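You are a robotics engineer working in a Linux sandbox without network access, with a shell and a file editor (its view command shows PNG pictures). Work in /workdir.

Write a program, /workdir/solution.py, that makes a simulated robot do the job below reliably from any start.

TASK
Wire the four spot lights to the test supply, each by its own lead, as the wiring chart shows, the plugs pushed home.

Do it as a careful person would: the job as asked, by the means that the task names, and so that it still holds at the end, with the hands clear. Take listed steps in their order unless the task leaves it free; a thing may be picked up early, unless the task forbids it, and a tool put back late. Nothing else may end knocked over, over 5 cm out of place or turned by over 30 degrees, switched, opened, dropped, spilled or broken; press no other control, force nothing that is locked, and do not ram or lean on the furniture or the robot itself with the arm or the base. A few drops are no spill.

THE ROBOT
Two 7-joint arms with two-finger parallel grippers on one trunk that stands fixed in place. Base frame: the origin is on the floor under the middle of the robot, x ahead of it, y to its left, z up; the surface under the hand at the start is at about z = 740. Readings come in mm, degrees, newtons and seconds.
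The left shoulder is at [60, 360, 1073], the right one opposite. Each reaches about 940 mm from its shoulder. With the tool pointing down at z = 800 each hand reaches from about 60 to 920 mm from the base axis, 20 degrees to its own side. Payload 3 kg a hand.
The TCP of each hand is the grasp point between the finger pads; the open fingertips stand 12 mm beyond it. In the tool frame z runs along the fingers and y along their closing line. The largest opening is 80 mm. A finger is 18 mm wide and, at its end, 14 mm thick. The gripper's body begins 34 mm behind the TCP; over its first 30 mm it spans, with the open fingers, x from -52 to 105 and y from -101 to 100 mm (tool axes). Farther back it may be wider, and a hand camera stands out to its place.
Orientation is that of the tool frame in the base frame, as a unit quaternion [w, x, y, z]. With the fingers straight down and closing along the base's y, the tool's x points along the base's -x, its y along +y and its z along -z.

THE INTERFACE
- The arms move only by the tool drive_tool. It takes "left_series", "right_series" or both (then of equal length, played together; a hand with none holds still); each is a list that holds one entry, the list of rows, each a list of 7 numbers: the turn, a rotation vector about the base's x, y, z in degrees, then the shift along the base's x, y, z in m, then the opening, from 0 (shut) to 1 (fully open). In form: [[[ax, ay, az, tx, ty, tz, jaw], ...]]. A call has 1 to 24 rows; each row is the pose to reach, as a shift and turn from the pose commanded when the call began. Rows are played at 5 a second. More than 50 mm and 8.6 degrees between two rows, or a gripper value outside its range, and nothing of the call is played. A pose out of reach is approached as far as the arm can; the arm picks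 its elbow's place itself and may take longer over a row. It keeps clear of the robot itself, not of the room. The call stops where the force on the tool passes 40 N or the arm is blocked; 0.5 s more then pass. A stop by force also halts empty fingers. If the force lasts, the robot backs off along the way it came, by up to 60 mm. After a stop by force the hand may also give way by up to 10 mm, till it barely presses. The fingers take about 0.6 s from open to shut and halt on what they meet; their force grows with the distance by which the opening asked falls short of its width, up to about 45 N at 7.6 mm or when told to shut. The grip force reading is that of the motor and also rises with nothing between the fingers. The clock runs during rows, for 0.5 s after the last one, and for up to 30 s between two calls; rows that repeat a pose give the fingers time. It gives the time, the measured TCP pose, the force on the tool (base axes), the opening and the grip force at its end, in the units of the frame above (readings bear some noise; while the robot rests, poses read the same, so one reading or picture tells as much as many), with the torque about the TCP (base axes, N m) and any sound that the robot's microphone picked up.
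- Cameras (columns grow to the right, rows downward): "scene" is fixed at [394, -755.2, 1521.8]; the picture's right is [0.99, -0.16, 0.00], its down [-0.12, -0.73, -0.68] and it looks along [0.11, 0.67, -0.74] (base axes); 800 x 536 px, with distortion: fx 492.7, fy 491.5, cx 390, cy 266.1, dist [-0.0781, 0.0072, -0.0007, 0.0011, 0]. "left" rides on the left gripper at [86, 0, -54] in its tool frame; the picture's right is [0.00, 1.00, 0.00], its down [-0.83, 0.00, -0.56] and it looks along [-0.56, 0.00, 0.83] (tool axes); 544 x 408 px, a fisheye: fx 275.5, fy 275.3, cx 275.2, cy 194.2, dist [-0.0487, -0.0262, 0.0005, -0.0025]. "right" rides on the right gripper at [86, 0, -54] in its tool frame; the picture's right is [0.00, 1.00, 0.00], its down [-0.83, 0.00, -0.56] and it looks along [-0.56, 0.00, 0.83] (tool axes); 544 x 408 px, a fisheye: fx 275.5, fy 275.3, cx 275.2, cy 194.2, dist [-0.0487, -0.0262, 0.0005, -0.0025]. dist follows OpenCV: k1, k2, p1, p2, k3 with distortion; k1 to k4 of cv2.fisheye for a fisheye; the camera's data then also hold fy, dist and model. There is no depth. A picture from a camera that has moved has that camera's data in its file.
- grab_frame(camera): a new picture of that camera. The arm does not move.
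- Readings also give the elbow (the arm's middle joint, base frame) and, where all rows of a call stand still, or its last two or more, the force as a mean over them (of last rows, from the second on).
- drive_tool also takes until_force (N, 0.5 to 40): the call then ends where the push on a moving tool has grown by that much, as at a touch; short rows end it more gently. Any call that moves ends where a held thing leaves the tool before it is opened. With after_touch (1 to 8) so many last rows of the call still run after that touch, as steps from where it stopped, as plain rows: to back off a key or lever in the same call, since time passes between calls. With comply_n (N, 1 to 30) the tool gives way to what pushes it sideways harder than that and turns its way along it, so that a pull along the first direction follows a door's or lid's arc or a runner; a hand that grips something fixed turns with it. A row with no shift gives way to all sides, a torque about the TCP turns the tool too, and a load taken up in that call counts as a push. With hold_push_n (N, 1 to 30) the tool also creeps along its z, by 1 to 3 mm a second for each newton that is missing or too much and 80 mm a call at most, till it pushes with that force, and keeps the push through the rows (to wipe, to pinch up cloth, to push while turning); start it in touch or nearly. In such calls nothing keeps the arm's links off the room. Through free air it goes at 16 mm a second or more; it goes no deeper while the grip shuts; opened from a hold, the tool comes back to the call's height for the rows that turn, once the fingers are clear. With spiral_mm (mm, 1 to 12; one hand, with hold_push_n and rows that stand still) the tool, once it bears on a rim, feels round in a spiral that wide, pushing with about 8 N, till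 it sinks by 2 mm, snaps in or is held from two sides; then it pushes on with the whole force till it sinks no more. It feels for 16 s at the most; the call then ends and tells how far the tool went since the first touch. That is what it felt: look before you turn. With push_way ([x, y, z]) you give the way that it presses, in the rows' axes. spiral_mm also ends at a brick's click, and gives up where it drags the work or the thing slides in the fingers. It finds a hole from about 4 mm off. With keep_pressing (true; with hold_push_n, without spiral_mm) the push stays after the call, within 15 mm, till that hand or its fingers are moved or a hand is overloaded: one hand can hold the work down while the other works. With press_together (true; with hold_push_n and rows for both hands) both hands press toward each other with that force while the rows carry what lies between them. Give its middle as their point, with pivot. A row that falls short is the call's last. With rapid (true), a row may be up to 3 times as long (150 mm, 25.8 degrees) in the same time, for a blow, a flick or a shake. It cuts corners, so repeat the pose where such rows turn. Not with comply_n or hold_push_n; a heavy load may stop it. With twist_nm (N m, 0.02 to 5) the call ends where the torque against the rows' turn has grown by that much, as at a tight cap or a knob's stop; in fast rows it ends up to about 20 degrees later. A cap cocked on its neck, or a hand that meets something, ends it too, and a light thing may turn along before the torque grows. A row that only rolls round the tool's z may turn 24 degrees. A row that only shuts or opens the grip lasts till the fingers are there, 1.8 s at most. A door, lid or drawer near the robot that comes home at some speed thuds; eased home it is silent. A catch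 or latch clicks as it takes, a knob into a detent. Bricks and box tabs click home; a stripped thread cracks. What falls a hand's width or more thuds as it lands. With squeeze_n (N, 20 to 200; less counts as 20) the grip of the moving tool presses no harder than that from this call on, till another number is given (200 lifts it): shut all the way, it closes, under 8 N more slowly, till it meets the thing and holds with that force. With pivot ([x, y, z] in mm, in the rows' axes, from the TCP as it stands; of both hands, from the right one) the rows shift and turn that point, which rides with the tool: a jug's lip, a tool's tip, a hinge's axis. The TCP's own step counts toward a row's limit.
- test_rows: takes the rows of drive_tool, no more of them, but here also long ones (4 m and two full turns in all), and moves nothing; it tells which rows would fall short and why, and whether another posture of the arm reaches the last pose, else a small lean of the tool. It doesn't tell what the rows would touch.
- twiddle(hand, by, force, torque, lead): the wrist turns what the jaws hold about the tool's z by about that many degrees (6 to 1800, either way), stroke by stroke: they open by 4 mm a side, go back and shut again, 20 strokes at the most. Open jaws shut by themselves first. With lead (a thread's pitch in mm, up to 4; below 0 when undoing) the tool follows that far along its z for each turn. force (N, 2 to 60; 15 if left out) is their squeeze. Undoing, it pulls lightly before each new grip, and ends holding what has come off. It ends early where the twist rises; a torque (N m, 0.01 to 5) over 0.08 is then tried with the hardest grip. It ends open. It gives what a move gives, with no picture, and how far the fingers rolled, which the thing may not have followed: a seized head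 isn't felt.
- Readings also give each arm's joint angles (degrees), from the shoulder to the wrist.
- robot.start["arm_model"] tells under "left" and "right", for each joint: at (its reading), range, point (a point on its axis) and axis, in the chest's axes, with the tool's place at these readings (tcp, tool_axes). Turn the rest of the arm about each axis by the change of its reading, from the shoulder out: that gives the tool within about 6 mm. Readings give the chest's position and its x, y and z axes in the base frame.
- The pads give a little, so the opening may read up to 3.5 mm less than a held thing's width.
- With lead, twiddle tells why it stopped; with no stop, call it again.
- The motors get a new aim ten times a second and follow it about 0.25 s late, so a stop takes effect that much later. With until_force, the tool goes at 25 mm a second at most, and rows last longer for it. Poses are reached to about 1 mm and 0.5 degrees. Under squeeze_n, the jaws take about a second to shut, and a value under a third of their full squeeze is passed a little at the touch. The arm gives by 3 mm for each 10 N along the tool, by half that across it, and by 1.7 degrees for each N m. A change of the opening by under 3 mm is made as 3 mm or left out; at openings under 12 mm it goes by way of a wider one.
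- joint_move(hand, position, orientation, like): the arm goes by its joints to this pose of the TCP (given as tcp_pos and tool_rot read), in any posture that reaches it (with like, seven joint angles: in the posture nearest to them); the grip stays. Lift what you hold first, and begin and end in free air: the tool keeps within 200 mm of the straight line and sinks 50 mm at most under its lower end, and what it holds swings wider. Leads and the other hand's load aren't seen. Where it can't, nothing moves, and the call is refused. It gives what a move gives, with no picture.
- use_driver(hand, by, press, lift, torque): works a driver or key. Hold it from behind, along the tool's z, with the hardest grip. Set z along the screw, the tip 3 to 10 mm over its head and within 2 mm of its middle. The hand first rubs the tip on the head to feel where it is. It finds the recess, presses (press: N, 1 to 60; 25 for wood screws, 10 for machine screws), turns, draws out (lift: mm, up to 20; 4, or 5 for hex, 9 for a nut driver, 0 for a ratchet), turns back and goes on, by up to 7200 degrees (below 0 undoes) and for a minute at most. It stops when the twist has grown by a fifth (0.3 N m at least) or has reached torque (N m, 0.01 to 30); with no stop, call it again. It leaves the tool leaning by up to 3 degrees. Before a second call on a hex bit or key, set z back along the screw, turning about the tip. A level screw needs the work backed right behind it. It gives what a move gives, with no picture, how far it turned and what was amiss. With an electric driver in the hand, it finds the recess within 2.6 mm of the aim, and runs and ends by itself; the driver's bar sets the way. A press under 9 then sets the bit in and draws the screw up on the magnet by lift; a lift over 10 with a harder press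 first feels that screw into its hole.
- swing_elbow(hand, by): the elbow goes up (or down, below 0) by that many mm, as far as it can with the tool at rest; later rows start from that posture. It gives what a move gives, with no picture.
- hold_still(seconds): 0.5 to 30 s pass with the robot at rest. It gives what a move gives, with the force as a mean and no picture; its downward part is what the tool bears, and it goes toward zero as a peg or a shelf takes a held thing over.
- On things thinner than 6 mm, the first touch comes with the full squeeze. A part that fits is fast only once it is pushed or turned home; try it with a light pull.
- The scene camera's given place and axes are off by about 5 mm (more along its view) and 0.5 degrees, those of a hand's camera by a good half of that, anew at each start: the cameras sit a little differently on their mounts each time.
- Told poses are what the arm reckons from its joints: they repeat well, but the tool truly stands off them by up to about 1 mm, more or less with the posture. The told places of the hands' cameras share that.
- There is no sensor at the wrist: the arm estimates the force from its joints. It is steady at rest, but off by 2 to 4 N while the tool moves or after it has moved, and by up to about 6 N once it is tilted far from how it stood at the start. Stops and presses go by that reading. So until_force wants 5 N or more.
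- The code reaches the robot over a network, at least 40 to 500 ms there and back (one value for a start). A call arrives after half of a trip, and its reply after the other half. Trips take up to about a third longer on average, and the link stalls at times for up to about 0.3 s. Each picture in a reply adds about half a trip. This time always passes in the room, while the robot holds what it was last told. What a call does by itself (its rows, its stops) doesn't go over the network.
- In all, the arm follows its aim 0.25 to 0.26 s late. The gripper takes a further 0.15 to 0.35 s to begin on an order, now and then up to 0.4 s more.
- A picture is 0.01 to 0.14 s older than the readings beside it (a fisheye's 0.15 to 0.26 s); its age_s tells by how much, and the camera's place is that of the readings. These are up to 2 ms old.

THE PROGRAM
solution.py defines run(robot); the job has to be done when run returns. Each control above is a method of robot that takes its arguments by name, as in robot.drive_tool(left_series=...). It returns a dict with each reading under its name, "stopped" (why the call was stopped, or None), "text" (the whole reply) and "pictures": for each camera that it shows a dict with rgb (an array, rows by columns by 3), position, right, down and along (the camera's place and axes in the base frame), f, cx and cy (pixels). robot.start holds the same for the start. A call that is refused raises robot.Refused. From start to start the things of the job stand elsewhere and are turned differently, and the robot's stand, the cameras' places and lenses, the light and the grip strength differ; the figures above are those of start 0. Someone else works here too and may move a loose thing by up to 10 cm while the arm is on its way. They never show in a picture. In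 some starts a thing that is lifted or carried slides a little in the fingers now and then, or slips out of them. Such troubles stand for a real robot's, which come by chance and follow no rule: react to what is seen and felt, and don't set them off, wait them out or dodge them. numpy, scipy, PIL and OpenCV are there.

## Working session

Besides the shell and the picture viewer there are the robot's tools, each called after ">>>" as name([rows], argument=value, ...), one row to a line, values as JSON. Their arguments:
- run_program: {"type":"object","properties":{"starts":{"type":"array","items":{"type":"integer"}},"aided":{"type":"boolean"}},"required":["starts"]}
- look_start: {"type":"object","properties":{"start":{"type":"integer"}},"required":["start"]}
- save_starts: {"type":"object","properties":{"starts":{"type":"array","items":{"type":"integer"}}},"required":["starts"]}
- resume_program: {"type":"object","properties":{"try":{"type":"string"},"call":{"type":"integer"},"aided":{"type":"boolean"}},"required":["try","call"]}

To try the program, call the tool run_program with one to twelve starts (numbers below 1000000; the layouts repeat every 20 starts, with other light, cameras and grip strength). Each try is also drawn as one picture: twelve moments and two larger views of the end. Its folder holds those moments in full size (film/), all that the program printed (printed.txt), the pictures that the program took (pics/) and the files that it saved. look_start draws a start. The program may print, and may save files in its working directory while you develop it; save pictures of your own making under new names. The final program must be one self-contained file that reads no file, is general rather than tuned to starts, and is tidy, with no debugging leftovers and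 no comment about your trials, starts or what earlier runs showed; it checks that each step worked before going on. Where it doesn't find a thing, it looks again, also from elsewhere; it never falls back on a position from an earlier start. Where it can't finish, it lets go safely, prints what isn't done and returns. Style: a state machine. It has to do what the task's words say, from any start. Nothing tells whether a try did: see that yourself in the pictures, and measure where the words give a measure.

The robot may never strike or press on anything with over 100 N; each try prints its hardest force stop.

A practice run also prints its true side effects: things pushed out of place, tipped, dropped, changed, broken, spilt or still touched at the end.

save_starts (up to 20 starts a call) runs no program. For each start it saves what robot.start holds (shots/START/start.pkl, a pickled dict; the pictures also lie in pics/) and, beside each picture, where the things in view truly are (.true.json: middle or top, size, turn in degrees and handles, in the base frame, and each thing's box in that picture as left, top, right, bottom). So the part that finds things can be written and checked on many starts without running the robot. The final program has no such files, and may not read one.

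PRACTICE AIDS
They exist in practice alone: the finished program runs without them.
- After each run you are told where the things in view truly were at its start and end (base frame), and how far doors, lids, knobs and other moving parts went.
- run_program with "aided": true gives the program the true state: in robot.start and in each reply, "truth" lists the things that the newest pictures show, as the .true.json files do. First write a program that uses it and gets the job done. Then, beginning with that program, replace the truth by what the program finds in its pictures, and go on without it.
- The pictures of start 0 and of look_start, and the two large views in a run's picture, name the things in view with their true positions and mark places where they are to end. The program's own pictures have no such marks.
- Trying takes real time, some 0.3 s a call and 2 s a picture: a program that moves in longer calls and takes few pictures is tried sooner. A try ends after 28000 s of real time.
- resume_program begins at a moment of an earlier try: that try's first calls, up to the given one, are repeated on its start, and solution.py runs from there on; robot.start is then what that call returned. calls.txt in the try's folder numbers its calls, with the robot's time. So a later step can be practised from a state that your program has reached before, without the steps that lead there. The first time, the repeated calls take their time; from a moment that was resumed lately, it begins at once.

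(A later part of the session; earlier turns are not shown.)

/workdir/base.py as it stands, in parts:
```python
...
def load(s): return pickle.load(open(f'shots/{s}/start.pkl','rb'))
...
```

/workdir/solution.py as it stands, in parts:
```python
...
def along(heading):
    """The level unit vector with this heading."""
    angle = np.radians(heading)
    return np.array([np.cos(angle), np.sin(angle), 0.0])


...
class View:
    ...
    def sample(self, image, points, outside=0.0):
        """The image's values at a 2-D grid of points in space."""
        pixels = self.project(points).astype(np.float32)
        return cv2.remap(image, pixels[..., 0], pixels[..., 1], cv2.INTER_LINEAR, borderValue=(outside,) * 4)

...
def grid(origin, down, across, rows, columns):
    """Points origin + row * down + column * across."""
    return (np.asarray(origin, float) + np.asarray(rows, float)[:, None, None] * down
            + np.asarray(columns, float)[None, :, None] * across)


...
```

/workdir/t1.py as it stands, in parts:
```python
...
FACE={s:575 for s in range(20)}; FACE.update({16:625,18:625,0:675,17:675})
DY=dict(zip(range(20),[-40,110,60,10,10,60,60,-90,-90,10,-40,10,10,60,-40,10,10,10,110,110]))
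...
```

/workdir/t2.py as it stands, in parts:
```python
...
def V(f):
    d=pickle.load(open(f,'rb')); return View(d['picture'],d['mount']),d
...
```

```bash
cd /workdir && cat t1.py | head -50; cat t2.py; cat tile.py; cat lg.sh; ls shots shots/0 runs; cat shots/0/pics/*scene.true.json | head -80
```

```text
import json,glob,sys,time
exec(open('p1.py').read())
def log(*a): print('   ',*a)
def pic(f):
    d=json.load(open(f[:-4]+'.json')); d['rgb']=cv2.imread(f)[:,:,::-1].copy(); return d
FACE={s:575 for s in range(20)}; FACE.update({16:625,18:625,0:675,17:675})
DY=dict(zip(range(20),[-40,110,60,10,10,60,60,-90,-90,10,-40,10,10,60,-40,10,10,10,110,110]))
if __name__=='__main__':
  def log(*a): pass
  for s in range(20):
    fs=sorted(f for f in glob.glob(f'runs/00{4 if s<10 else 5}_start{s}/pics/*.png') if '/000_' not in f)
    L=[View(pic(f)) for f in fs if 'left' in f]; R=[View(pic(f)) for f in fs if 'right' in f]
    t0=time.time(); a=guess_rows(L[1:],SUPPLY); b=guess_rows(R[1:],LAMPS,a[0])
    lam=Row(LAMPS,[FACE[s],DY[s]-248,780],0)
    ch=[read_chart(v,lam) for v in (L[0],R[0])]
    print(s,[(r.middle[:2]-[FACE[s],DY[s]+75]).tolist()+[r.heading] for r in a],[(r.middle[:2]-[FACE[s],DY[s]-248]).tolist()+[r.heading] for r in b],[c and ''.join(x[0]+y[0]+' ' for x,y in c) for c in ch],read_lamps(R,lam),'%.1f'%(time.time()-t0))
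from t1 import *
import pickle
def log(*a): pass
def V(f):
    d=pickle.load(open(f,'rb')); return View(d['picture'],d['mount']),d
if __name__=='__main__':
  E=[]
  for dname in sorted(glob.glob('runs/010_*')):
    s=int(dname.split('start')[1])%20
    for n in (8,17):
        v,d=V(f'{dname}/v{n:03d}.pkl'); t0=time.time(); o=[]
        pts=grid([FACE[s],DY[s]+300,750],-along(0),-along(90),np.arange(380),np.arange(920))
        for c in HUES:
            T=[np.array(t['centre']) for t in d['truth'] if t['name']==c+' plug']
            for p in find_plugs(v,c,pts):
                e=min((t-p.centre for t in T),key=np.linalg.norm,default=np.ones(3)*99)
                own=(p.centre[1]>DY[s]-130)==(n==8)
                o.append('%s%s(%.0f,%.0f|%d|%.2f)'%('' if own else '*',c[0],e[0],e[1],wrap(p.heading),p.misfit))
        print(s,n,' '.join(o),'%.1fs'%(time.time()-t0))
import sys,cv2,numpy as np
# tile.py out scale cols files...
out,sc,cols=sys.argv[1],float(sys.argv[2]),int(sys.argv[3]); ims=[]
for f in sys.argv[4:]:
    im=cv2.imread(f); im=cv2.resize(im,None,fx=sc,fy=sc,interpolation=cv2.INTER_CUBIC if sc>1 else cv2.INTER_AREA)
    cv2.putText(im,f.split('/')[-1][:-4],(4,16),0,0.5,(0,255,255),1); ims.append(im)
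H=max(i.shape[0] for i in ims); W=max(i.shape[1] for i in ims)
rows=(len(ims)+cols-1)//cols; M=np.zeros((H*rows,W*cols,3),np.uint8)
for k,i in enumerate(ims): M[k//cols*H:k//cols*H+i.shape[0],k%cols*W:k%cols*W+i.shape[1]]=i
cv2.imwrite(out,M)
#!/bin/bash
sed -e 's/stopped in row \([0-9]*\) ([a-z]* hand): the force on the tool changed by as much as was asked; the commanded pose now lies on the row.s line, as far along as the tool got/TOUCH\1/g' -e "s/'[a-z]* plug', //g" -e 's/\.0\b//g' "$@" | grep -v 'TOUCH[0-9]*"\]'
runs:
002_start0
003_start0
004_start0
004_start1
004_start2
004_start3
004_start4
004_start5
004_start6
004_start7
004_start8
004_start9
005_start10
005_start11
005_start12
005_start13
005_start14
005_start15
005_start16
005_start17
005_start18
005_start19
006_start11
007_start11
007_start14
007_start5
007_start8
008_start0
009_start7
010_start20
010_start21
010_start22
010_start23
010_start24
010_start25
010_start27
010_start28
010_start31
010_start37

shots:
0
1
10
11
12
13
14
15
16
17
18
19
2
3
4
5
6
7
8
9

shots/0:
pics
start.pkl
{"time_s": 0.0, "things": [{"name": "red lead", "centre": [446.0, -77.0, 743.0], "corners": [[423.0, 141.0, 747.0], [438.0, -296.0, 747.0], [438.0, -296.0, 747.0], [423.0, 141.0, 747.0]], "top_z": 747.0, "box": [337, 210, 376, 365]}, {"name": "red plug", "centre": [423.0, 163.0, 747.0], "size": [14.0, 14.0, 48.0], "yaw": 31.0, "tilt": 90, "foot_top_z": [740.0, 754.0], "box": [335, 197, 339, 210]}, {"name": "red plug", "centre": [438.0, -318.0, 747.0], "size": [14.0, 14.0, 48.0], "yaw": -88.0, "tilt": 90, "foot_top_z": [740.0, 754.0], "box": [370, 364, 380, 388]}, {"name": "blue lead", "centre": [586.0, -87.0, 743.0], "corners": [[578.0, -293.0, 747.0], [578.0, -293.0, 747.0], [595.0, 120.0, 747.0], [595.0, 120.0, 747.0]], "top_z":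 747.0, "box": [418, 263, 451, 352]}, {"name": "blue plug", "centre": [596.0, 142.0, 747.0], "size": [14.0, 14.0, 48.0], "yaw": 15.0, "tilt": 90, "foot_top_z": [740.0, 754.0]}, {"name": "blue plug", "centre": [577.0, -315.0, 747.0], "size": [14.0, 14.0, 48.0], "yaw": 17.0, "tilt": 90, "foot_top_z": [740.0, 754.0], "box": [445, 351, 456, 374]}, {"name": "yellow lead", "centre": [426.0, -217.0, 743.0], "corners": [[410.0, -435.0, 747.0], [410.0, -435.0, 747.0], [441.0, 2.0, 747.0], [441.0, 2.0, 747.0]], "top_z": 747.0, "box": [349, 250, 373, 440]}, {"name": "yellow plug", "centre": [443.0, 23.0, 747.0], "size": [14.0, 14.0, 48.0], "yaw": 4.0, "tilt": 90, "foot_top_z": [740.0, 754.0], "box": [350, 237, 356, 250]}, {"name": "yellow plug", "centre": [409.0, -457.0, 747.0], "size": [14.0, 14.0, 48.0], "yaw": 6.0, "tilt": 90, "foot_top_z": [740.0, 754.0], "box": [365, 439, 376, 469]}, {"name": "green lead", "centre": [515.0, -118.0, 743.0], "corners": [[493.0, 88.0, 747.0], [538.0, -323.0, 747.0], [538.0, -323.0, 747.0], [493.0, 88.0, 747.0]], "top_z": 747.0, "box": [405, 317, 433, 368]}, {"name": "green plug", "centre": [490.0, 110.0, 747.0], "size": [14.0, 14.0, 48.0], "yaw": 23.0, "tilt": 90, "foot_top_z": [740.0, 754.0]}, {"name": "green plug", "centre": [541.0, -345.0, 747.0], "size": [14.0, 14.0, 48.0], "yaw": 21.0, "tilt": 90, "foot_top_z": [740.0, 754.0], "box": [428, 368, 442, 392]}, {"name": "green stick lamp", "centre": [516.0, 311.0, 803.0], "size": [32.0, 32.0, 114.0], "yaw": 30.0, "tilt": 0, "foot_top_z": [746.0, 860.0]}, {"name": "red stick lamp", "centre": [580.0, 311.0, 803.0], "size": [32.0, 32.0, 114.0], "yaw": -130.0, "tilt": 0, "foot_top_z": [746.0, 860.0]}, {"name": "guard nut", "centre": [455.0, -655.0, 746.0], "size": [40.0, 40.0, 13.0], "yaw": -90.0, "tilt":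 0, "foot_top_z": [740.0, 753.0]}, {"name": "red stick lamp", "centre": [516.0, 375.0, 803.0], "size": [32.0, 32.0, 114.0], "yaw": 150.0, "tilt": 0, "foot_top_z": [746.0, 860.0]}]}
```

View /workdir/start0/pics/000_scene.png

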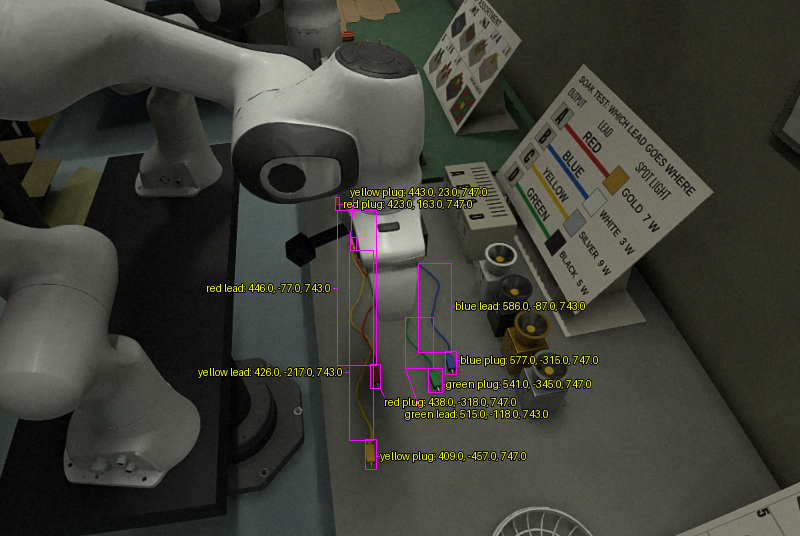

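```bash
cd /workdir && cat > lay.py <<'E'
import json,glob,numpy as np
from t1 import FACE,DY
def plugs(s):
    P={}
    for f in glob.glob(f'shots/{s}/pics/*.true.json'):
        T=json.load(open(f))['things']
        for t in T:
            if t['name'].endswith(' lead'): P.setdefault(('L',t['name'].split()[0]),t)
            if t['name'].endswith(' plug'): P[(t['name'].split()[0],tuple(t['centre']))]=t
    out=[]
    for k,t in P.items():
        if k[0]=='L': continue
        c=np.array(t['centre']); L=P.get(('L',k[0]))
        h=None
        if L:
            e=min((np.array(q) for q in L['corners']),key=lambda q:np.linalg.norm(q-c)); d=c-e; h=np.degrees(np.arctan2(d[1],d[0]))
        out.append((k[0],c,h,t['tilt']))
    return out
if __name__=='__main__':
  for s in range(20):
    P=plugs(s); o=[]
    for side in (1,-1):
        Q=sorted([p for p in P if (p[1][1]-DY[s]+130)*side>0],key=lambda p:-p[1][0])
        o.append(' '.join('%s(%3.0f,%4.0f|%4.0f%s)'%(p[0][0],FACE[s]-p[1][0],p[1][1]-DY[s],p[2] if p[2] is not None else 999,'' if p[1][2]<748.5 else ' z%.0f'%p[1][2]) for p in Q))
    print('%2d'%s,' L',o[0],'  R',o[1])
E
python3 lay.py
```

```text
 0  L b( 79, 182|  87) g(185, 150|  98) y(232,  63|  85) r(252, 203|  90)   R b( 98,-275| -93) g(134,-305| -82) r(237,-278| -90) y(266,-417| -93)
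 1  L b(119, 203| 100) r(163,  23|  98) g(178, 136|  98) y(255, 198|  87)   R b( 48,-249| -82) r( 96,-454| -82) g(119,-318| -82) y(262,-283| -90)
 2  L g( 39,  38|  79) b( 69, 199|  90) r(206, 136|  87) y(254, 198|  87)   R b( 85,-258| -93) g(121,-412|-100) r(212,-345| -90) y(278,-283| -93)
 3  L r(110,  16|  79) b(169, 192|  87) g(174, 122| 106) y(242, 188|  82)   R g( 49,-318| -74) b(186,-265| -90) r(207,-455|-103) y(307,-289| -98)
 4  L b( 35, 130|  87) g( 47,  -5|  95) r(158,  24|  98) y(189, 160|  93)   R b( 45,-319| -85) g( 49,-452| -87) r(104,-455| -85) y(184,-322| -90)
 5  L r( 17,   2|  74) b( 75, 166|  87) y(236, 142|  90) g(237, 207| 100)   R b( 96,-291| -93) r(132,-465|-103) g(164,-245| -80) y(236,-340| -90)
 6  L b( 63, 189|  85) r(111,  20|  85) g(175,  91|  90) y(258, 163|  85)   R b( 96,-267| -93) r(137,-461| -93) g(170,-367| -90) y(302,-317| -95)
 7  L b(182, 144| 106) r(212,  60|  98) g(220, 177|  98) y(301, 175|  93)   R b( 65,-299| -74) g(162,-276| -85) r(205,-416| -90) y(266,-305| -85)
 8  L g( 17,  61|  87) b( 74, 119|  87) y(164,  25|  87) r(293, 193| 103)   R g( 46,-395| -95) b( 84,-339| -90) r(192,-278| -77) y(197,-455| -95)
 9  L b( 32, 110|  82) r(179,  63|  95) g(225, 188|  95) y(307, 200|  98)   R b( 99,-342| -98) g(141,-257| -90) r(180,-417| -90) y(243,-277| -82)
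10  L r( 59,  74|  87) b(117, 118|  90) y(213, 205|  82) g(266, 145|  95)   R b( 62,-326| -68) r(105,-403| -93) g(162,-296| -72) y(282,-267|-108)
11  L b( 30, 100|  85) g(119, 150| 103) y(197, 147|  85) r(215,  72|  98)   R g( 13,-292| -80) b( 76,-354| -93) r(157,-406| -85) y(275,-329|-100)
12  L b( 46,  75|  93) g(102, 168|  95) r(186,  77|  93) y(270,  70|  98)   R b( 13,-382| -85) g( 70,-288| -87) r(148,-403| -85) y(198,-406| -82)
13  L g( 88, 184|  80) b(177, 181|  95) r(199,  55|  98) y(242, 144|  93)   R b( 90,-262| -82) r(136,-422| -85) g(162,-268|-100) y(234,-337| -90)
14  L b(102, 130| 101) g(131, 209|  85) r(229, 196|  90) y(271,  15|  65)   R b( 14,-319| -79) g(167,-247| -95) y(194,-429| -95) r(237,-289|-103)
15  L b( 22,  33|  93) g(115, 190|  98) r(206,  80|  93) y(266,  61|  95)   R b(  8,-425| -90) g( 47,-263| -80) r(180,-401| -87) y(226,-419| -87)
16  L r( 55, 102|  77) b( 81, 189|  95) g(160,  72|  93) y(262,  89|  93)   R b( 45,-267| -85) g(135,-386| -87) r(180,-362|-103) y(247,-392| -87)
17  L g( 38,  78|  93) b( 89, 187|  95) r(206,  12| 103) y(286,  36| 103)   R g( 18,-379| -87) b( 42,-268| -82) r( 97,-457| -77) y(175,-433| -77)
18  L b( 69, 156|  93) r(150, 190|  85) g(208, 172|  93) y(271, 123|  87)   R b( 44,-301| -87) g(159,-282| -87) r(196,-290| -95) y(300,-357| -93)
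19  L b(109, 191| 101) g(157,  79|  90) y(184, 150|  93) r(226,  89|  93)   R b( 10,-256| -77) g(150,-378| -90) r(205,-386| -87) y(239,-316| -95)
```

```bash
cd /workdir && ls runs/008_start0 runs/009_start7 runs/010_start20 | head -90; cat mot2.py | head -80; cat k1.py
```

```text
runs/008_start0:
calls.txt
film
film.png
log.txt
pics
printed.txt
solution.py

runs/009_start7:
calls.txt
film
film.png
log.txt
pics
printed.txt
solution.py

runs/010_start20:
calls.txt
film
film.png
log.txt
pics
printed.txt
solution.py
v001.pkl
v002.pkl
v003.pkl
v004.pkl
v005.pkl
v006.pkl
v007.pkl
v008.pkl
v009.pkl
v010.pkl
v011.pkl
v012.pkl
v013.pkl
v014.pkl
v015.pkl
v016.pkl
v017.pkl
import numpy as np, cv2, time
from scipy.spatial.transform import Rotation as Rot
FLIP=Rot.from_quat([1,0,0,0])
def ori(head,tilt=0.0):
    return Rot.from_euler('z',head,degrees=True)*Rot.from_euler('y',-tilt,degrees=True)*FLIP
def U(h): return np.array([np.cos(np.radians(h)),np.sin(np.radians(h)),0])
Z=np.array([0,0,1.])
class Rig:
    def __init__(s,robot):
        s.r=robot; s.last=robot.start; s.jaw={h:min(1,robot.start[h+'_finger_gap']/80) for h in ('left','right')}
        s.ht={'left':np.array([180.,0]),'right':np.array([-180.,0])}
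    def pose(s,h):
        q=s.last[h+'_tool_rot']; return np.array(s.last[h+'_tcp_pos'],float),Rot.from_quat([q[1],q[2],q[3],q[0]])
    def show(s,h,tag=''):
        L=s.last; p,R=s.pose(h)
        log(tag,'t',L['t'],L['stopped'],h,p,np.round((R*ori(*s.ht[h]).inv()).as_rotvec(degrees=True),1),'F',L[h+'_force'],'gap',L[h+'_finger_gap'],L[h+'_grip_force'],L[h+'_joint angles'])
        ex=[l for l in L['text'].split('\n') if not l.startswith(('left','right','chest','t:'))]
        if ex: log('     >>',ex)
    def go(s,h,p,head=None,tilt=None,jaw=None,step=40,extra=0,**kw):
        p=np.array(p,float); a=s.ht[h].copy(); b=np.array([a[0] if head is None else head,a[1] if tilt is None else tilt],float)
        if jaw is not None: s.jaw[h]=jaw/80
        p0,R0=s.pose(h); n=max(1,int(np.ceil(np.linalg.norm(p-p0)/step)),int(np.ceil(np.linalg.norm(b-a)/7.5)))
        path=[(p0+(p-p0)*k/n,ori(*(a+(b-a)*k/n))) for k in range(1,n+1)]; path+=[path[-1]]*extra
        t0=time.time()
        for i in range(0,len(path),20):
            p0,R0=s.pose(h)
            rows=[[*map(float,(R*R0.inv()).as_rotvec(degrees=True)),*map(float,(q-p0)/1000),float(s.jaw[h])] for q,R in path[i:i+20]]
            s.last=s.r.drive_tool(**{h+'_series':[rows]},**kw)
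            if s.last['stopped']: break
        s.ht[h]=b; s.show(h,'go%d %.1fs'%(n,time.time()-t0)); return s.last
    def rel(s,h,d,n=1,jaw=None,**kw):
        if jaw is not None: s.jaw[h]=jaw/80
        rows=[[0,0,0,*map(float,np.array(d)*k/n/1000),float(s.jaw[h])] for k in range(1,n+1)]
        t0=time.time(); s.last=s.r.drive_tool(**{h+'_series':[rows]},**kw); s.show(h,'rel %.1fs'%(time.time()-t0)); return s.last
    def snap(s,c):
        r=s.r.grab_frame(camera=c)
        if 'truth' in r: log('   truth',[(t['name'],t['centre'],t['tilt']) for t in (r['truth']['things'] if isinstance(r['truth'],dict) else r['truth']) if t['name']==WATCH])
        return r
    def both(s,**tg):
        n=1; P={}
        for h,(p,head,tilt) in tg.items():
            p0,R0=s.pose(h); a=s.ht[h].copy(); b=np.array([head,tilt],float)
            n=max(n,int(np.ceil(np.linalg.norm(np.array(p)-p0)/40)),int(np.ceil(np.linalg.norm(b-a)/7.5))); P[h]=(p0,np.array(p,float),a,b)
        for i in range(0,n,20):
            A={}
            for h,(p0,p,a,b) in P.items():
                q0,R0=s.pose(h)
                A[h+'_series']=[[[*map(float,(ori(*(a+(b-a)*k/n))*R0.inv()).as_rotvec(degrees=True)),*map(float,(p0+(p-p0)*k/n-q0)/1000),float(s.jaw[h])] for k in range(i+1,min(n,i+20)+1)]]
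            s.last=s.r.drive_tool(**A)
        for h in P: s.ht[h]=P[h][3]
WATCH='green plug'
def log(*a):
    with open('log.txt','a') as f: print(*a,file=f)
from base import *
from mot2 import ori
from scipy.optimize import least_squares
S=load(11)
class Arm:
    def __init__(s,h):
        A=S['arm_model'][h]; s.at=np.array(A['at']); s.rg=np.array(A['range']); s.pt=np.array(A['point']); s.ax=np.array(A['axis']); s.ax/=np.linalg.norm(s.ax,axis=1)[:,None]
        s.tcp=np.array(A['tcp']); s.R=np.array(A['tool_axes']).T; s.c=np.array(S['chest position'])
    def fk(s,q):
        R=np.eye(3); t=np.zeros(3); pts=[]
        for i in range(7):
            pts.append(R@s.pt[i]+t+s.c)
            Ri=Rot.from_rotvec(s.ax[i]*np.radians(q[i]-s.at[i])).as_matrix(); t=t+R@(s.pt[i]-Ri@s.pt[i]); R=R@Ri
        return R@s.tcp+t+s.c,R@s.R,pts
    def ik(s,p,R,q0,w=0.02):
        def f(q):
            a,B,_=s.fk(q); return np.r_[a-p,Rot.from_matrix(B@R.T).as_rotvec(degrees=True)*3,w*(q-q0)*[1,.3,1,.3,.3,.3,.1]]
        r=least_squares(f,np.clip(q0,s.rg[:,0]+4,s.rg[:,1]-4),bounds=(s.rg[:,0]+3,s.rg[:,1]-3)); return r.x,np.linalg.norm(r.fun[:6])
if __name__=='__main__':
    print(S['chest position'],S['arm_model']['left']['range'])
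    a=Arm('right')
    for name,x,z,head,tilt in [('ins',556,790,0,20),('ins back',420,800,0,20),('pinch',555,762,0,45),('pinch back',440,770,0,45),('pick',280,757,-90,20),('pick',450,757,-90,20)]:
        for y in (-50,-200,-360,-460,-545):
            o=[]
            for q0 in ([0,10,0,140,0,-10,-180],[0,10,0,140,-150,20,-20],[0,10,0,140,150,20,20]):
                q,e=a.ik(np.array([x,y,z]),ori(head,tilt).as_matrix(),np.array(q0,float)); o.append(' '.join('%4d'%v for v in q)+(' !%3d'%e if e>1 else '     '))
            print('%-10s %4d |'%(name,y),'|'.join(o))
```

```bash
cd /workdir && cat > topv.py <<'E'
import sys
from t2 import *
def top(files,s,out,scale=1.0):
    ims=[]
    for f in files:
        v,d=V(f)
        pts=grid([FACE[s]+80,DY[s]+300,747],-along(0),-along(90),np.arange(440),np.arange(900))
        ims.append(np.clip(v.sample(v.rgb,pts)*1.5,0,255).astype(np.uint8)[:,:,::-1])
    cv2.imwrite(out,cv2.resize(np.vstack(ims),None,fx=scale,fy=scale))
if __name__=='__main__':
    d=sys.argv[1]; s=int(d.split('start')[1])%20
    top([f'{d}/v{int(n):03d}.pkl' for n in sys.argv[2:]],s,'v/top.png')
E
python3 topv.py runs/010_start31 8 17 9; cat runs/008_start0/solution.py | tail -70
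```

```text
        p=np.array(p,float); a=s.ht[h].copy(); b=np.array([a[0] if head is None else head,a[1] if tilt is None else tilt],float)
        if jaw is not None: s.jaw[h]=jaw/80
        p0,R0=s.pose(h); n=max(1,int(np.ceil(np.linalg.norm(p-p0)/step)),int(np.ceil(np.linalg.norm(b-a)/7.5)))
        path=[(p0+(p-p0)*k/n,ori(*(a+(b-a)*k/n))) for k in range(1,n+1)]; path+=[path[-1]]*extra
        t0=time.time()
        for i in range(0,len(path),20):
            p0,R0=s.pose(h)
            rows=[[*map(float,(R*R0.inv()).as_rotvec(degrees=True)),*map(float,(q-p0)/1000),float(s.jaw[h])] for q,R in path[i:i+20]]
            s.last=s.r.drive_tool(**{h+'_series':[rows]},**kw)
            if s.last['stopped']: break
        s.ht[h]=b; s.show(h,'go%d %.1fs'%(n,time.time()-t0)); return s.last
    def rel(s,h,d,n=1,jaw=None,**kw):
        if jaw is not None: s.jaw[h]=jaw/80
        rows=[[0,0,0,*map(float,np.array(d)*k/n/1000),float(s.jaw[h])] for k in range(1,n+1)]
        t0=time.time(); s.last=s.r.drive_tool(**{h+'_series':[rows]},**kw); s.show(h,'rel %.1fs'%(time.time()-t0)); return s.last
    def snap(s,c):
        r=s.r.grab_frame(camera=c)
        if 'truth' in r: log('   truth',[(t['name'],t['centre'],t['tilt']) for t in (r['truth']['things'] if isinstance(r['truth'],dict) else r['truth']) if t['name']==WATCH])
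        return r
    def both(s,**tg):
        n=1; P={}
        for h,(p,head,tilt) in tg.items():
            p0,R0=s.pose(h); a=s.ht[h].copy(); b=np.array([head,tilt],float)
            n=max(n,int(np.ceil(np.linalg.norm(np.array(p)-p0)/40)),int(np.ceil(np.linalg.norm(b-a)/7.5))); P[h]=(p0,np.array(p,float),a,b)
        for i in range(0,n,20):
            A={}
            for h,(p0,p,a,b) in P.items():
                q0,R0=s.pose(h)
                A[h+'_series']=[[[*map(float,(ori(*(a+(b-a)*k/n))*R0.inv()).as_rotvec(degrees=True)),*map(float,(p0+(p-p0)*k/n-q0)/1000),float(s.jaw[h])] for k in range(i+1,min(n,i+20)+1)]]
            s.last=s.r.drive_tool(**A)
        for h in P: s.ht[h]=P[h][3]
WATCH='green plug'
def log(*a):
    with open('log.txt','a') as f: print(*a,file=f)
def things(r): return r['truth']['things'] if isinstance(r['truth'],dict) else r['truth']
def find(g,h,col):
    for cam in (h,'scene'):
        T=things(g.snap(cam))
        P=[np.array(t['centre']) for t in T if t['name']==col+' plug']
        L=[np.array(t['corners']) for t in T if t['name']==col+' lead']
        if not P or not L: continue
        L=L[0]; e=L[np.argmax(L[:,1]*(1 if h=='left' else -1))]
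        c=min(P,key=lambda p:np.linalg.norm(p-e))
        if np.linalg.norm(c-e)<30: return c,np.degrees(np.arctan2(*(c-e)[[1,0]]))
def job(g,h,col,S,F,D,pull=False):
    global WATCH; WATCH=col+' plug'
    y0=D+120 if h=='left' else D-330
    g.go(h,[F-169,y0,966],90 if h=='left' else -90,15,30)
    c,a=find(g,h,col); log(col,h,c,a)
    T=c-4.5*U(a); T[2]=757
    g.go(h,T+45*Z,a,20); g.snap(h)
    g.go(h,T,step=15,until_force=8); g.rel(h,[0,0,0],jaw=0); g.snap(h)
    g.go(h,T+55*Z); g.snap(h)
    g.go(h,[F-130,S,812],0,20); g.snap(h)
    g.go(h,[F-75,S,812]); g.snap(h)
    g.go(h,[F-34,S,812]); g.go(h,[F-34,S,790],step=10)
    g.rel(h,[18,0,0],6,until_force=6)
    g.rel(h,[0,0,0],3,hold_push_n=20,spiral_mm=4,push_way=[1,0,0]); g.snap(h)
    if pull:
        for k in range(8): g.rel(h,[-1,0,0],3); g.snap('scene')
        g.rel(h,[0,0,0],3,hold_push_n=20,spiral_mm=4,push_way=[1,0,0])
    g.rel(h,[0,0,0],2,jaw=27); g.rel(h,[-15,0,40],3); g.go(h,[F-110,S,850]); g.snap(h)
    g.go(h,[F-169,D-130,966],0,15,80); g.snap(h)
    g.go(h,[400,420,1000] if h=='left' else [400,-560,1000],90 if h=='left' else -90,0)
def run(robot):
    g=Rig(robot); F,D=(675,-40) if abs(robot.start['left_tcp_pos'][0]-407.9)<1 else (575,60)
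    g.both(left=([400,420,1000],90,0),right=([400,-560,1000],-90,0))
    job(g,'left','red',D+150,F,D,True); job(g,'right','red',D-289,F,D)
    job(g,'left','yellow',D+50,F,D); job(g,'right','yellow',D-371,F,D)
    job(g,'left','green',D,F,D); job(g,'right','green',D-207,F,D)
```

View /workdir/v/top.png

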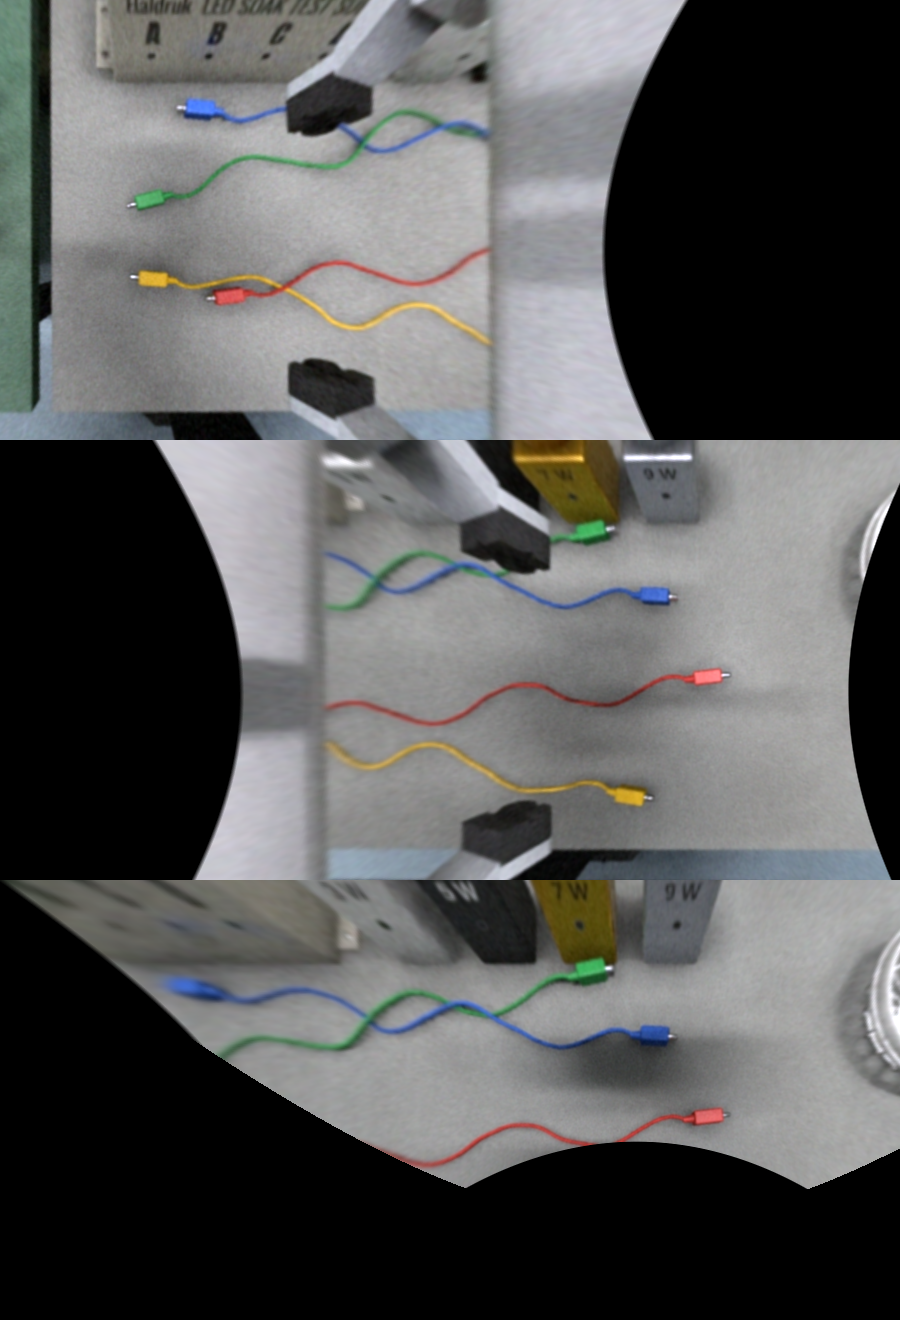

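```bash
cd /workdir && bash lg.sh runs/008_start0/log.txt | grep -A3 -E "790" | grep -v truth | cut -c1-170 | head -50; echo; bash lg.sh runs/009_start7/log.txt | grep -v truth | cut -c1-150 | sed -n 1,60p
```

```text
go3 1.4s t 22 None left [640.8 110.2 790.7] [ 0.2  0.2 -0.1] F [-0.6, -0.4, 1.3] gap 12.9 44.9 [20.6, 36.7, -0.2, 116.8, -41.1, 10.5, -120.1]
rel 1.9s t 23.7 TOUCH4 left [647.9 110.6 790.4] [ 0.2  0.2 -0.1] F [-3.3, -0.2, 1.7] gap 12.9 45.2 [19.6, 37.4, 0.7, 115.5, -40.6, 11.3, -121.2]
rel 12.7s t 33.2 stopped in row 3 (left hand): it sank and bears again, or is held from two sides; the commanded pose is now the measured one left [651.4 109.9 790.9] [0.
     >> ['the left tool went since the first touch: [2.7, -0.7, 0.3]', 'stopped in row 3 (left hand): it sank and bears again, or is held from two sides; the commanded po
rel 0.9s t 35 None left [651.4 109.9 790.8] [0.5 0.8 1.2] F [-0.5, 1.2, 0.9] gap 12.9 44.9 [18.9, 37.7, 1.7, 114.4, -40.1, 13, -120.7]
rel 1.6s t 36.8 None left [650.1 110.  790.6] [0.5 0.7 1.2] F [1.2, 0.4, 1.1] gap 12.9 45.1 [19, 37.5, 1.5, 114.7, -40.3, 12.8, -120.4]
rel 1.3s t 38.6 None left [648.2 109.9 790.9] [0.5 0.8 1.2] F [-1.6, 1.2, 1.2] gap 12.9 45.5 [19.1, 37.4, 1.5, 115, -40.4, 12.8, -120.3]
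rel 1.2s t 40.4 None left [648.1 109.9 790.9] [0.5 0.8 1.2] F [-0.8, 1.2, 0.7] gap 12.9 44.8 [19.2, 37.4, 1.5, 115, -40.4, 12.8, -120.2]
rel 1.1s t 42.1 None left [646.7 109.8 790.7] [0.5 0.8 1.2] F [-0.5, 0.7, 0.5] gap 12.9 45.1 [19.2, 37.2, 1.4, 115.2, -40.5, 12.7, -120.1]
rel 1.2s t 43.9 None left [645.8 110.1 791. ] [0.5 0.7 1.2] F [0, 1.4, 0.4] gap 12.9 45.1 [19.4, 37.1, 1.2, 115.4, -40.6, 12.6, -119.9]
rel 1.2s t 45.7 None left [645.  110.1 790.8] [0.5 0.7 1.2] F [-0.2, 1.6, 0] gap 12.9 44.9 [19.5, 37, 1.2, 115.6, -40.7, 12.5, -119.8]
rel 1.1s t 47.5 None left [643.9 109.3 790.8] [0.5 0.7 1.2] F [-0.1, 1.4, 0.3] gap 12.9 44.8 [19.6, 37, 1.1, 115.7, -40.8, 12.4, -119.6]
rel 10.4s t 57.6 stopped in row 3 (left hand): it sank and bears again, or is held from two sides; the commanded pose is now the measured one left [656.4 110.1 792.3] [1.
     >> ['the left tool went since the first touch: [7.5, 0.1, 1.5]', 'heard: snap', 'stopped in row 3 (left hand): it sank and bears again, or is held from two sides; th
--
rel 1.6s t 89.1 TOUCH4 right [ 646.2 -329.2  790.2] [-0.   0.1  0.2] F [-2.1, -1.8, -0.9] gap 12.9 45.2 [-14.6, 34.1, 10.5, 124.3, -57.6, 4.1, -130.2]
rel 9.6s t 98.5 stopped in row 3 (right hand): it sank and bears again, or is held from two sides; the commanded pose is now the measured one right [ 655.8 -328.4  792.2]
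     >> ['the right tool went since the first touch: [8.2, 0.6, 2]', 'heard: snap', 'stopped in row 3 (right hand): it sank and bears again, or is held from two sides; th
--
go3 1.5s t 130 None left [641.7  10.3 790. ] [ 0.2 -0.1 -0.1] F [0.1, 0.3, 1.3] gap 13.3 44.6 [11.9, 44.5, 19.4, 103.5, -58.2, 25.7, -104.6]
rel 1.7s t 131.6 TOUCH4 left [647.2  10.4 789.4] [ 0.3 -0.1 -0.2] F [-1.6, -0.3, 0.1] gap 13.3 45 [11.8, 45.2, 19.6, 102.5, -57.8, 26.1, -105.4]
rel 5.1s t 135.9 stopped in row 3 (left hand): it sank and bears again, or is held from two sides; the commanded pose is now the measured one left [656.6  10.3 789.8] [1.
     >> ['the left tool went since the first touch: [7.1, 0, 0.5]', 'heard: snap', 'stopped in row 3 (left hand): it sank and bears again, or is held from two sides; the 
--
go3 1.8s t 167.3 None right [ 641.2 -411.4  790.4] [-0.3 -0.1 -0.2] F [-2.2, -1.6, 0.7] gap 12.9 44.8 [-51.2, 43, 38.8, 121.7, -82.4, 17.4, -125.9]
rel 2.2s t 169.1 TOUCH5 right [ 650.6 -410.6  790.1] [-0.3 -0.1 -0.1] F [-0.4, 1.2, 1] gap 12.9 45.4 [-50.6, 44, 38.9, 120.2, -81.1, 18.1, -127.3]
rel 8.9s t 177.8 stopped in row 3 (right hand): it sank and bears again, or is held from two sides; the commanded pose is now the measured one right [ 657.3 -410.3  791.5
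     >> ['the right tool went since the first touch: [5.7, 0.3, 1.5]', 'heard: snap', 'stopped in row 3 (right hand): it sank and bears again, or is held from two sides; 
--
go3 1.2s t 210.3 None left [641.1 -40.1 790. ] [ 0.3 -0.2  0.2] F [-0.7, 1.1, 0.3] gap 13.3 45.2 [6.1, 52.5, 33.4, 95.6, -68.1, 37, -99.4]
rel 1.7s t 212.1 TOUCH5 left [648.7 -39.8 789.4] [0.3 0.2 0.2] F [-2.8, 2.1, -0.6] gap 13.3 44.7 [6.1, 53.4, 33.4, 93.9, -67.2, 37.6, -101]
rel 3.9s t 216.2 stopped in row 3 (left hand): it sank and bears again, or is held from two sides; the commanded pose is now the measured one left [657.4 -39.8 790.1] [0.
     >> ['the left tool went since the first touch: [7.2, 0.2, 0.5]', 'heard: snap', 'stopped in row 3 (left hand): it sank and bears again, or is held from two sides; th
rel 1.6s t 218.1 None left [657.4 -39.8 790.2] [0.7 1.7 0.1] F [-1.5, 1.4, 0.3] gap 27.3 0 [5.7, 54.8, 34.3, 91.6, -64.6, 39.4, -104.6]
rel 0.7s t 219.5 None left [642.7 -39.  829.7] [0.7 1.7 0.1] F [-0.5, -0.2, 1] gap 27.3 0.2 [3.8, 48.8, 36.7, 96.7, -62.2, 40.6, -104.8]
go3 0.6s t 220.9 None left [565.2 -40.2 850.2] [-0.2  0.1  0.2] F [0.2, 0.3, 0.6] gap 27.3 0 [3.2, 37.8, 37.8, 112, -64.7, 36, -94.2]

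go13 1.3s t 6.3 None right [ 474.9 -215.6  880.3] [ 0.1  0.4 -0.1] F [1.1, 1.6, 0] gap 38.3 0 [20.8, 2, -8.7, 155.9, -51.3, 4.7, -117.1]
go3 1.1s t 7.8 None right [ 552.5 -215.   804.3] [ 0.2 -0.1  0.4] F [0.7, 0.8, 0.7] gap 38.3 0 [22.2, 24.7, -13.9, 137.2, -64.6, -2.7, -104.7]
go10 1.1s t 10.2 TOUCH9 right [ 554.3 -214.   775.5] [-0.3 -0.3 -0.2] F [3.2, 1.3, 0.2] gap 38.3 0 [33.3, 31.9, -25.2, 133.5, -70.1, -8.5, -94.8]
rel 0.6s t 11.4 None right [ 553.1 -214.3  775.9] [-0.3 -0.1 -0.2] F [2.2, 0.6, 0] gap 38.3 0.1 [33, 31.8, -24.9, 133.7, -70.1, -8.4, -94.9]
go1 0.7s t 12.3 None right [ 552.6 -215.   805. ] [ 0.1 -0.1 -0.1] F [2.9, 2.5, -0.9] gap 38.3 0 [21.7, 24.6, -13.4, 137.1, -66, -2.3, -103.2]
go2 0.6s t 13.6 None right [ 552.8 -215.8  804.2] [ 0.3 -0.  -0.1] F [2.1, 2.4, 0.2] gap 38.3 0.1 [7.8, 25.1, 2.5, 129.3, -125, 7.1, -46.4]
go10 1.4s t 16.4 TOUCH10 right [ 554.2 -214.8  764.7] [0.1 0.1 0. ] F [3.2, 1.5, -0.7] gap 38.3 0.1 [4.6, 31.4, 6.7, 126.3, -131.9, 10.7, -40.3]
rel 0.5s t 17.7 None right [ 554.2 -214.8  764.7] [0.1 0.1 0. ] F [3.3, 1.7, -0.5] gap 38.3 0 [4.7, 31.4, 6.6, 126.2, -131.8, 10.7, -40.3]
go2 0.9s t 19 None right [ 553.  -214.3  804.9] [-0.4  0.1  0. ] F [1.2, 0.9, -0.9] gap 38.3 0 [8.5, 24.9, 2, 129.6, -123, 7.4, -48.3]
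go1 0.5s t 19.8 None right [ 552.9 -214.7  805. ] [ 0.4  0.2 -0. ] F [2.2, 2.2, 0.9] gap 38.3 0.1 [4.1, 24.4, 8.2, 130.6, -135.5, 13, -36]
go10 1.2s t 22.5 None right [ 553.3 -215.4  759.9] [-0.1 -0.6 -0. ] F [4.8, 1.8, 4.2] gap 38.3 0.1 [2.3, 31.3, 10.9, 128.5, -141.8, 18.7, -30.5]
rel 0.5s t 23.8 None right [ 553.2 -215.4  759.9] [-0.1 -0.5  0.1] F [4.6, 1.9, 4.3] gap 38.3 0 [2.4, 31.3, 10.9, 128.5, -141.6, 18.6, -30.7]
go2 0.9s t 24.9 None right [ 552.  -215.3  802.9] [-0.2  0.4 -0.1] F [1.7, 1.9, -1] gap 38.3 0.1 [4.6, 24.6, 7.7, 130.7, -134.2, 13.2, -37.4]
go1 0.4s t 25.8 None right [ 553.1 -214.7  804.9] [ 0.1 -0.1  0. ] F [1.6, 0.8, 0.4] gap 38.3 0.1 [2.4, 23.7, 11.7, 132.9, -142.5, 19.9, -28.7]
go10 1.1s t 28.4 None right [ 553.2 -215.2  758.2] [0. 0. 0.] F [3.4, 1.4, -0.5] gap 38.3 0.1 [1.6, 31.1, 12.9, 130.5, -146.9, 24.7, -25.1]
rel 0.5s t 29.7 None right [ 553.1 -215.2  758.2] [0. 0. 0.] F [3.4, 1.5, -0.7] gap 38.3 0 [1.6, 31.1, 12.9, 130.5, -146.9, 24.7, -25.1]
go2 0.9s t 30.8 None right [ 552.8 -215.1  804.4] [-0.   0.1  0.1] F [2.9, 0.1, -1.2] gap 38.3 0 [2.3, 23.8, 11.8, 132.9, -142.3, 19.8, -29]
go7 0.9s t 32.9 None right [ 425.  -339.9  900.4] [ 0.1 -0.3 -0.1] F [0.2, 1.8, 1.1] gap 38.3 0 [4, -13.7, -2.9, 166.4, -50.3, 19.5, -87.1]
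go7 0.9s t 35.1 None right [ 400.1 -560.  1000.4] [ 0.2  0.1 -0.2] F [0.6, 0.7, -0.7] gap 38.3 0.1 [-1.1, -24.1, -29.8, 151.7, -15, 50.7, -108.9]
jm t 36.8 None right [ 400.1 -560.2 1000. ] [ 0.2  0.1 -0. ] F [0.5, -0.6, 2.5] gap 38.3 0.1 [-29, -21, -1.6, 152.1, -0.6, 49.1, -120.1]
go10 1.3s t 39.5 None left [405.8  28.9 966.2] [0.1 0.3 0.2] F [0.5, 2.3, -0.3] gap 30 0.1 [48.5, 2.4, -1.5, 130.5, -11.6, 59.1, -35.9]
green left [355.  87. 747.] 97.76516601842533
go5 0.9s t 41.4 None left [355.6  83.8 801.4] [-0.2 -0.2 -0.2] F [0.7, 1.2, -0.6] gap 30 0 [51.6, 16, -5.4, 143.4, -16.8, 37.9, -21.4]
go3 1.1s t 44.1 None left [356.5  81.9 757.7] [-0.2 -0.2 -0.2] F [-0.1, 0.9, 1] gap 30 0.1 [51.5, 23.7, -5.5, 141.3, -18, 32.5, -19.6]
rel 0.7s t 45.2 None left [356.3  82.7 757.5] [ 0.4 -0.1 -0.3] F [-0.3, 1, 0.8] gap 13.2 29.8 [51.6, 23.8, -5.5, 141.1, -18.1, 33.1, -19.4]
go2 1.4s t 46.6 None left [355.1  81.8 812.2] [-0.2 -0.1  0.3] F [0.5, -0.1, -1.6] gap 13.2 30.4 [50.8, 14.4, -4.4, 143.3, -16.4, 39.7, -21.3]
go14 6.2s t 50 None left [445.3 -90.2 812.1] [ 0.  -0.  -0.2] F [0.1, 1.7, -0.3] gap 13.2 30.2 [46.5, 29.7, 2.3, 122.1, -48.6, 21.5, -87.2]
go2 1.7s t 51.1 None left [499.5 -89.8 811. ] [-0.1 -0.1  0.3] F [0.5, 1.1, 1.1] gap 13.2 30.1 [41.7, 33.8, 3.6, 115.3, -45.6, 22.7, -94]
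go2 1.6s t 52.5 None left [541.6 -89.  812.6] [ 0.1  0.2 -0.1] F [0, 0.1, 0] gap 13.2 30.5 [37.6, 37.1, 5.5, 109.3, -42.7, 24.5, -100.7]
go3 2.3s t 53.7 None left [540.9 -90.7 790.1] [ 0.2  0.1 -0.2] F [0.6, 1.1, 1.2] gap 13.2 30 [38.8, 40, 4.2, 108, -44.3, 23, -98.7]
rel 2.4s t 55.3 TOUCH4 left [547.5 -90.7 790.5] [ 0.   0.1 -0.2] F [1, 1.2, 0.8] gap 13.2 30.1 [38.1, 40.5, 4.5, 107.1, -43.9, 23.3, -99.6]
1.5 [547.6, -90.3, 790.6] [-3.2, 4.6, 2] [-0.03, 0.23, -0.03] None []
1.5 [549.8, -90, 790.8] [-4.8, 4.3, 1.7] [-0.09, 0.15, -0.05] None []
1.5 [550.3, -90, 790.8] [-6, 4.7, 1.9] [-0.09, 0.18, -0.05] None []
1.5 [550.4, -89.9, 790.6] [-8.9, 5.6, 4] [-0.05, 0.17, -0.02] None []
1.5 [552.1, -90, 790.7] [-10.1, 5.6, 4.1] [-0.08, 0.16, -0.02] None []
1.5 [552.5, -90.1, 790.7] [-11.8, 7.9, 5] [-0.06, 0.12, 0.01] None []
1.5 [553.1, -90.1, 790.7] [-14.3, 8.6, 5.9] [-0.04, 0.15, -0.01] None []
1.5 [556.9, -89.9, 790.8] [-7.7, 6, 4.4] [-0.09, 0.05, -0.02] None ['heard: snap']
-1.5 [556.9, -89.8, 790.7] [-4.3, 4.1, 3.6] [-0.11, 0.04, -0.06] None []
-1.5 [556.9, -89.8, 790.7] [-1.5, 3.1, 1.5] [-0.11, 0.05, -0.08] None []
-1.5 [556.9, -89.8, 790.7] [2.5, 2.7, 2.4] [-0.12, 0.01, -0.09] None []
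-1.5 [556.9, -89.8, 790.7] [5.5, 1.8, 0] [-0.14, 0.02, -0.11] None []
-1.5 [555.4, -89.9, 790.6] [7.1, 0.9, -0.3] [-0.06, 0.09, -0.11] None []
-1.5 [554, -89.9, 790.6] [8.9, -0.2, -1.1] [-0.11, 0.17, -0.13] None []
-1.5 [549.2, -89.9, 790.8] [1.4, 2.7, 0.4] [-0.01, 0.28, 0.03] None ['heard: pop']
-1.5 [548.2, -90.1, 790.5] [1.4, 3.3, 0.8] [0.04, 0.27, 0.06] None []
-1.5 [546.2, -91.2, 790.7] [1, 0.4, 0.1] [0.02, 0.15, -0.11] None []
-1.5 [544.3, -90.7, 790.4] [0.5, -0.1, 1.2] [0.09, 0.13, -0.08] None []
-1.5 [543.4, -90.8, 790.3] [0.7, -0.2, 0.8] [0.13, 0.13, -0.08] None []
-1.5 [542.1, -90.9, 790.1] [0.7, 0.3, 0.7] [0.07, 0.15, -0.04] None []
rel 4.3s t 83.8 None left [557.4 -90.1 790.4] [0.5 0.4 0.1] F [-22.2, 8.8, 4.2] gap 13.2 30.2 [36.9, 41.5, 5.5, 105.2, -43.1, 24.6, -101.3]
     >> ['heard: snap']
rel 0.9s t 85 None left [557.4 -90.1 790.4] [0.5 0.4 0.1] F [-22.2, 8.8, 4.1] gap 13.2 29.8 [36.9, 41.5, 5.5, 105.2, -43.1, 24.6, -101.3]
rel 1.8s t 87.6 None left [557.3 -90.  790.4] [0.5 0.4 0.1] F [-0.6, -0.2, -1.5] gap 27 0 [36.9, 41.4, 5.4, 105.4, -43.2, 24.5, -101.2]
rel 0.9s t 88.9 None left [551.2 -90.6 829.9] [ 0.1 -0.1  0.1] F [0.9, 1, -0.3] gap 27 0 [36, 36, 7.1, 108.4, -42.1, 26.4, -102.1]
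go3 0.6s t 90.2 None left [464.7 -90.1 850.5] [-0.1  0.1  0.1] F [1.4, 0.4, -0.3] gap 27 0 [40.3, 26.1, 7.9, 121.3, -45, 25.6, -93.1]
```

```bash
cd /workdir && ls runs/008_start0/pics | grep png | tr '\n' ' ' | cut -c1-900; python3 tile.py v/a.png 0.8 3 $(ls runs/008_start0/pics/*left.png | sed -n '3,8p')
```

```text
000_left.png 000_right.png 000_scene.png 004_left.png 006_left.png 010_left.png 012_left.png 015_left.png 017_left.png 024_left.png 026_scene.png 028_scene.png 030_scene.png 032_scene.png 034_scene.png 036_scene.png 038_scene.png 040_scene.png 046_left.png 049_left.png 053_right.png 055_right.png 059_right.png 061_right.png 064_right.png 066_right.png 073_right.png 077_right.png 080_right.png 084_left.png 086_left.png 090_left.png 092_left.png 094_left.png 097_left.png 103_left.png 107_left.png 109_left.png 113_right.png 115_right.png 119_right.png 121_right.png 123_right.png 125_right.png 132_right.png 136_right.png 138_right.png 142_left.png 144_left.png 147_left.png 150_left.png 152_left.png 154_left.png 160_left.png 164_left.png 166_left.png 170_right.png 172_right.png 175_right.png 178_right.png 180_right.png 182_right.png 188_right.png 192_right.png 194_right.png 
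```

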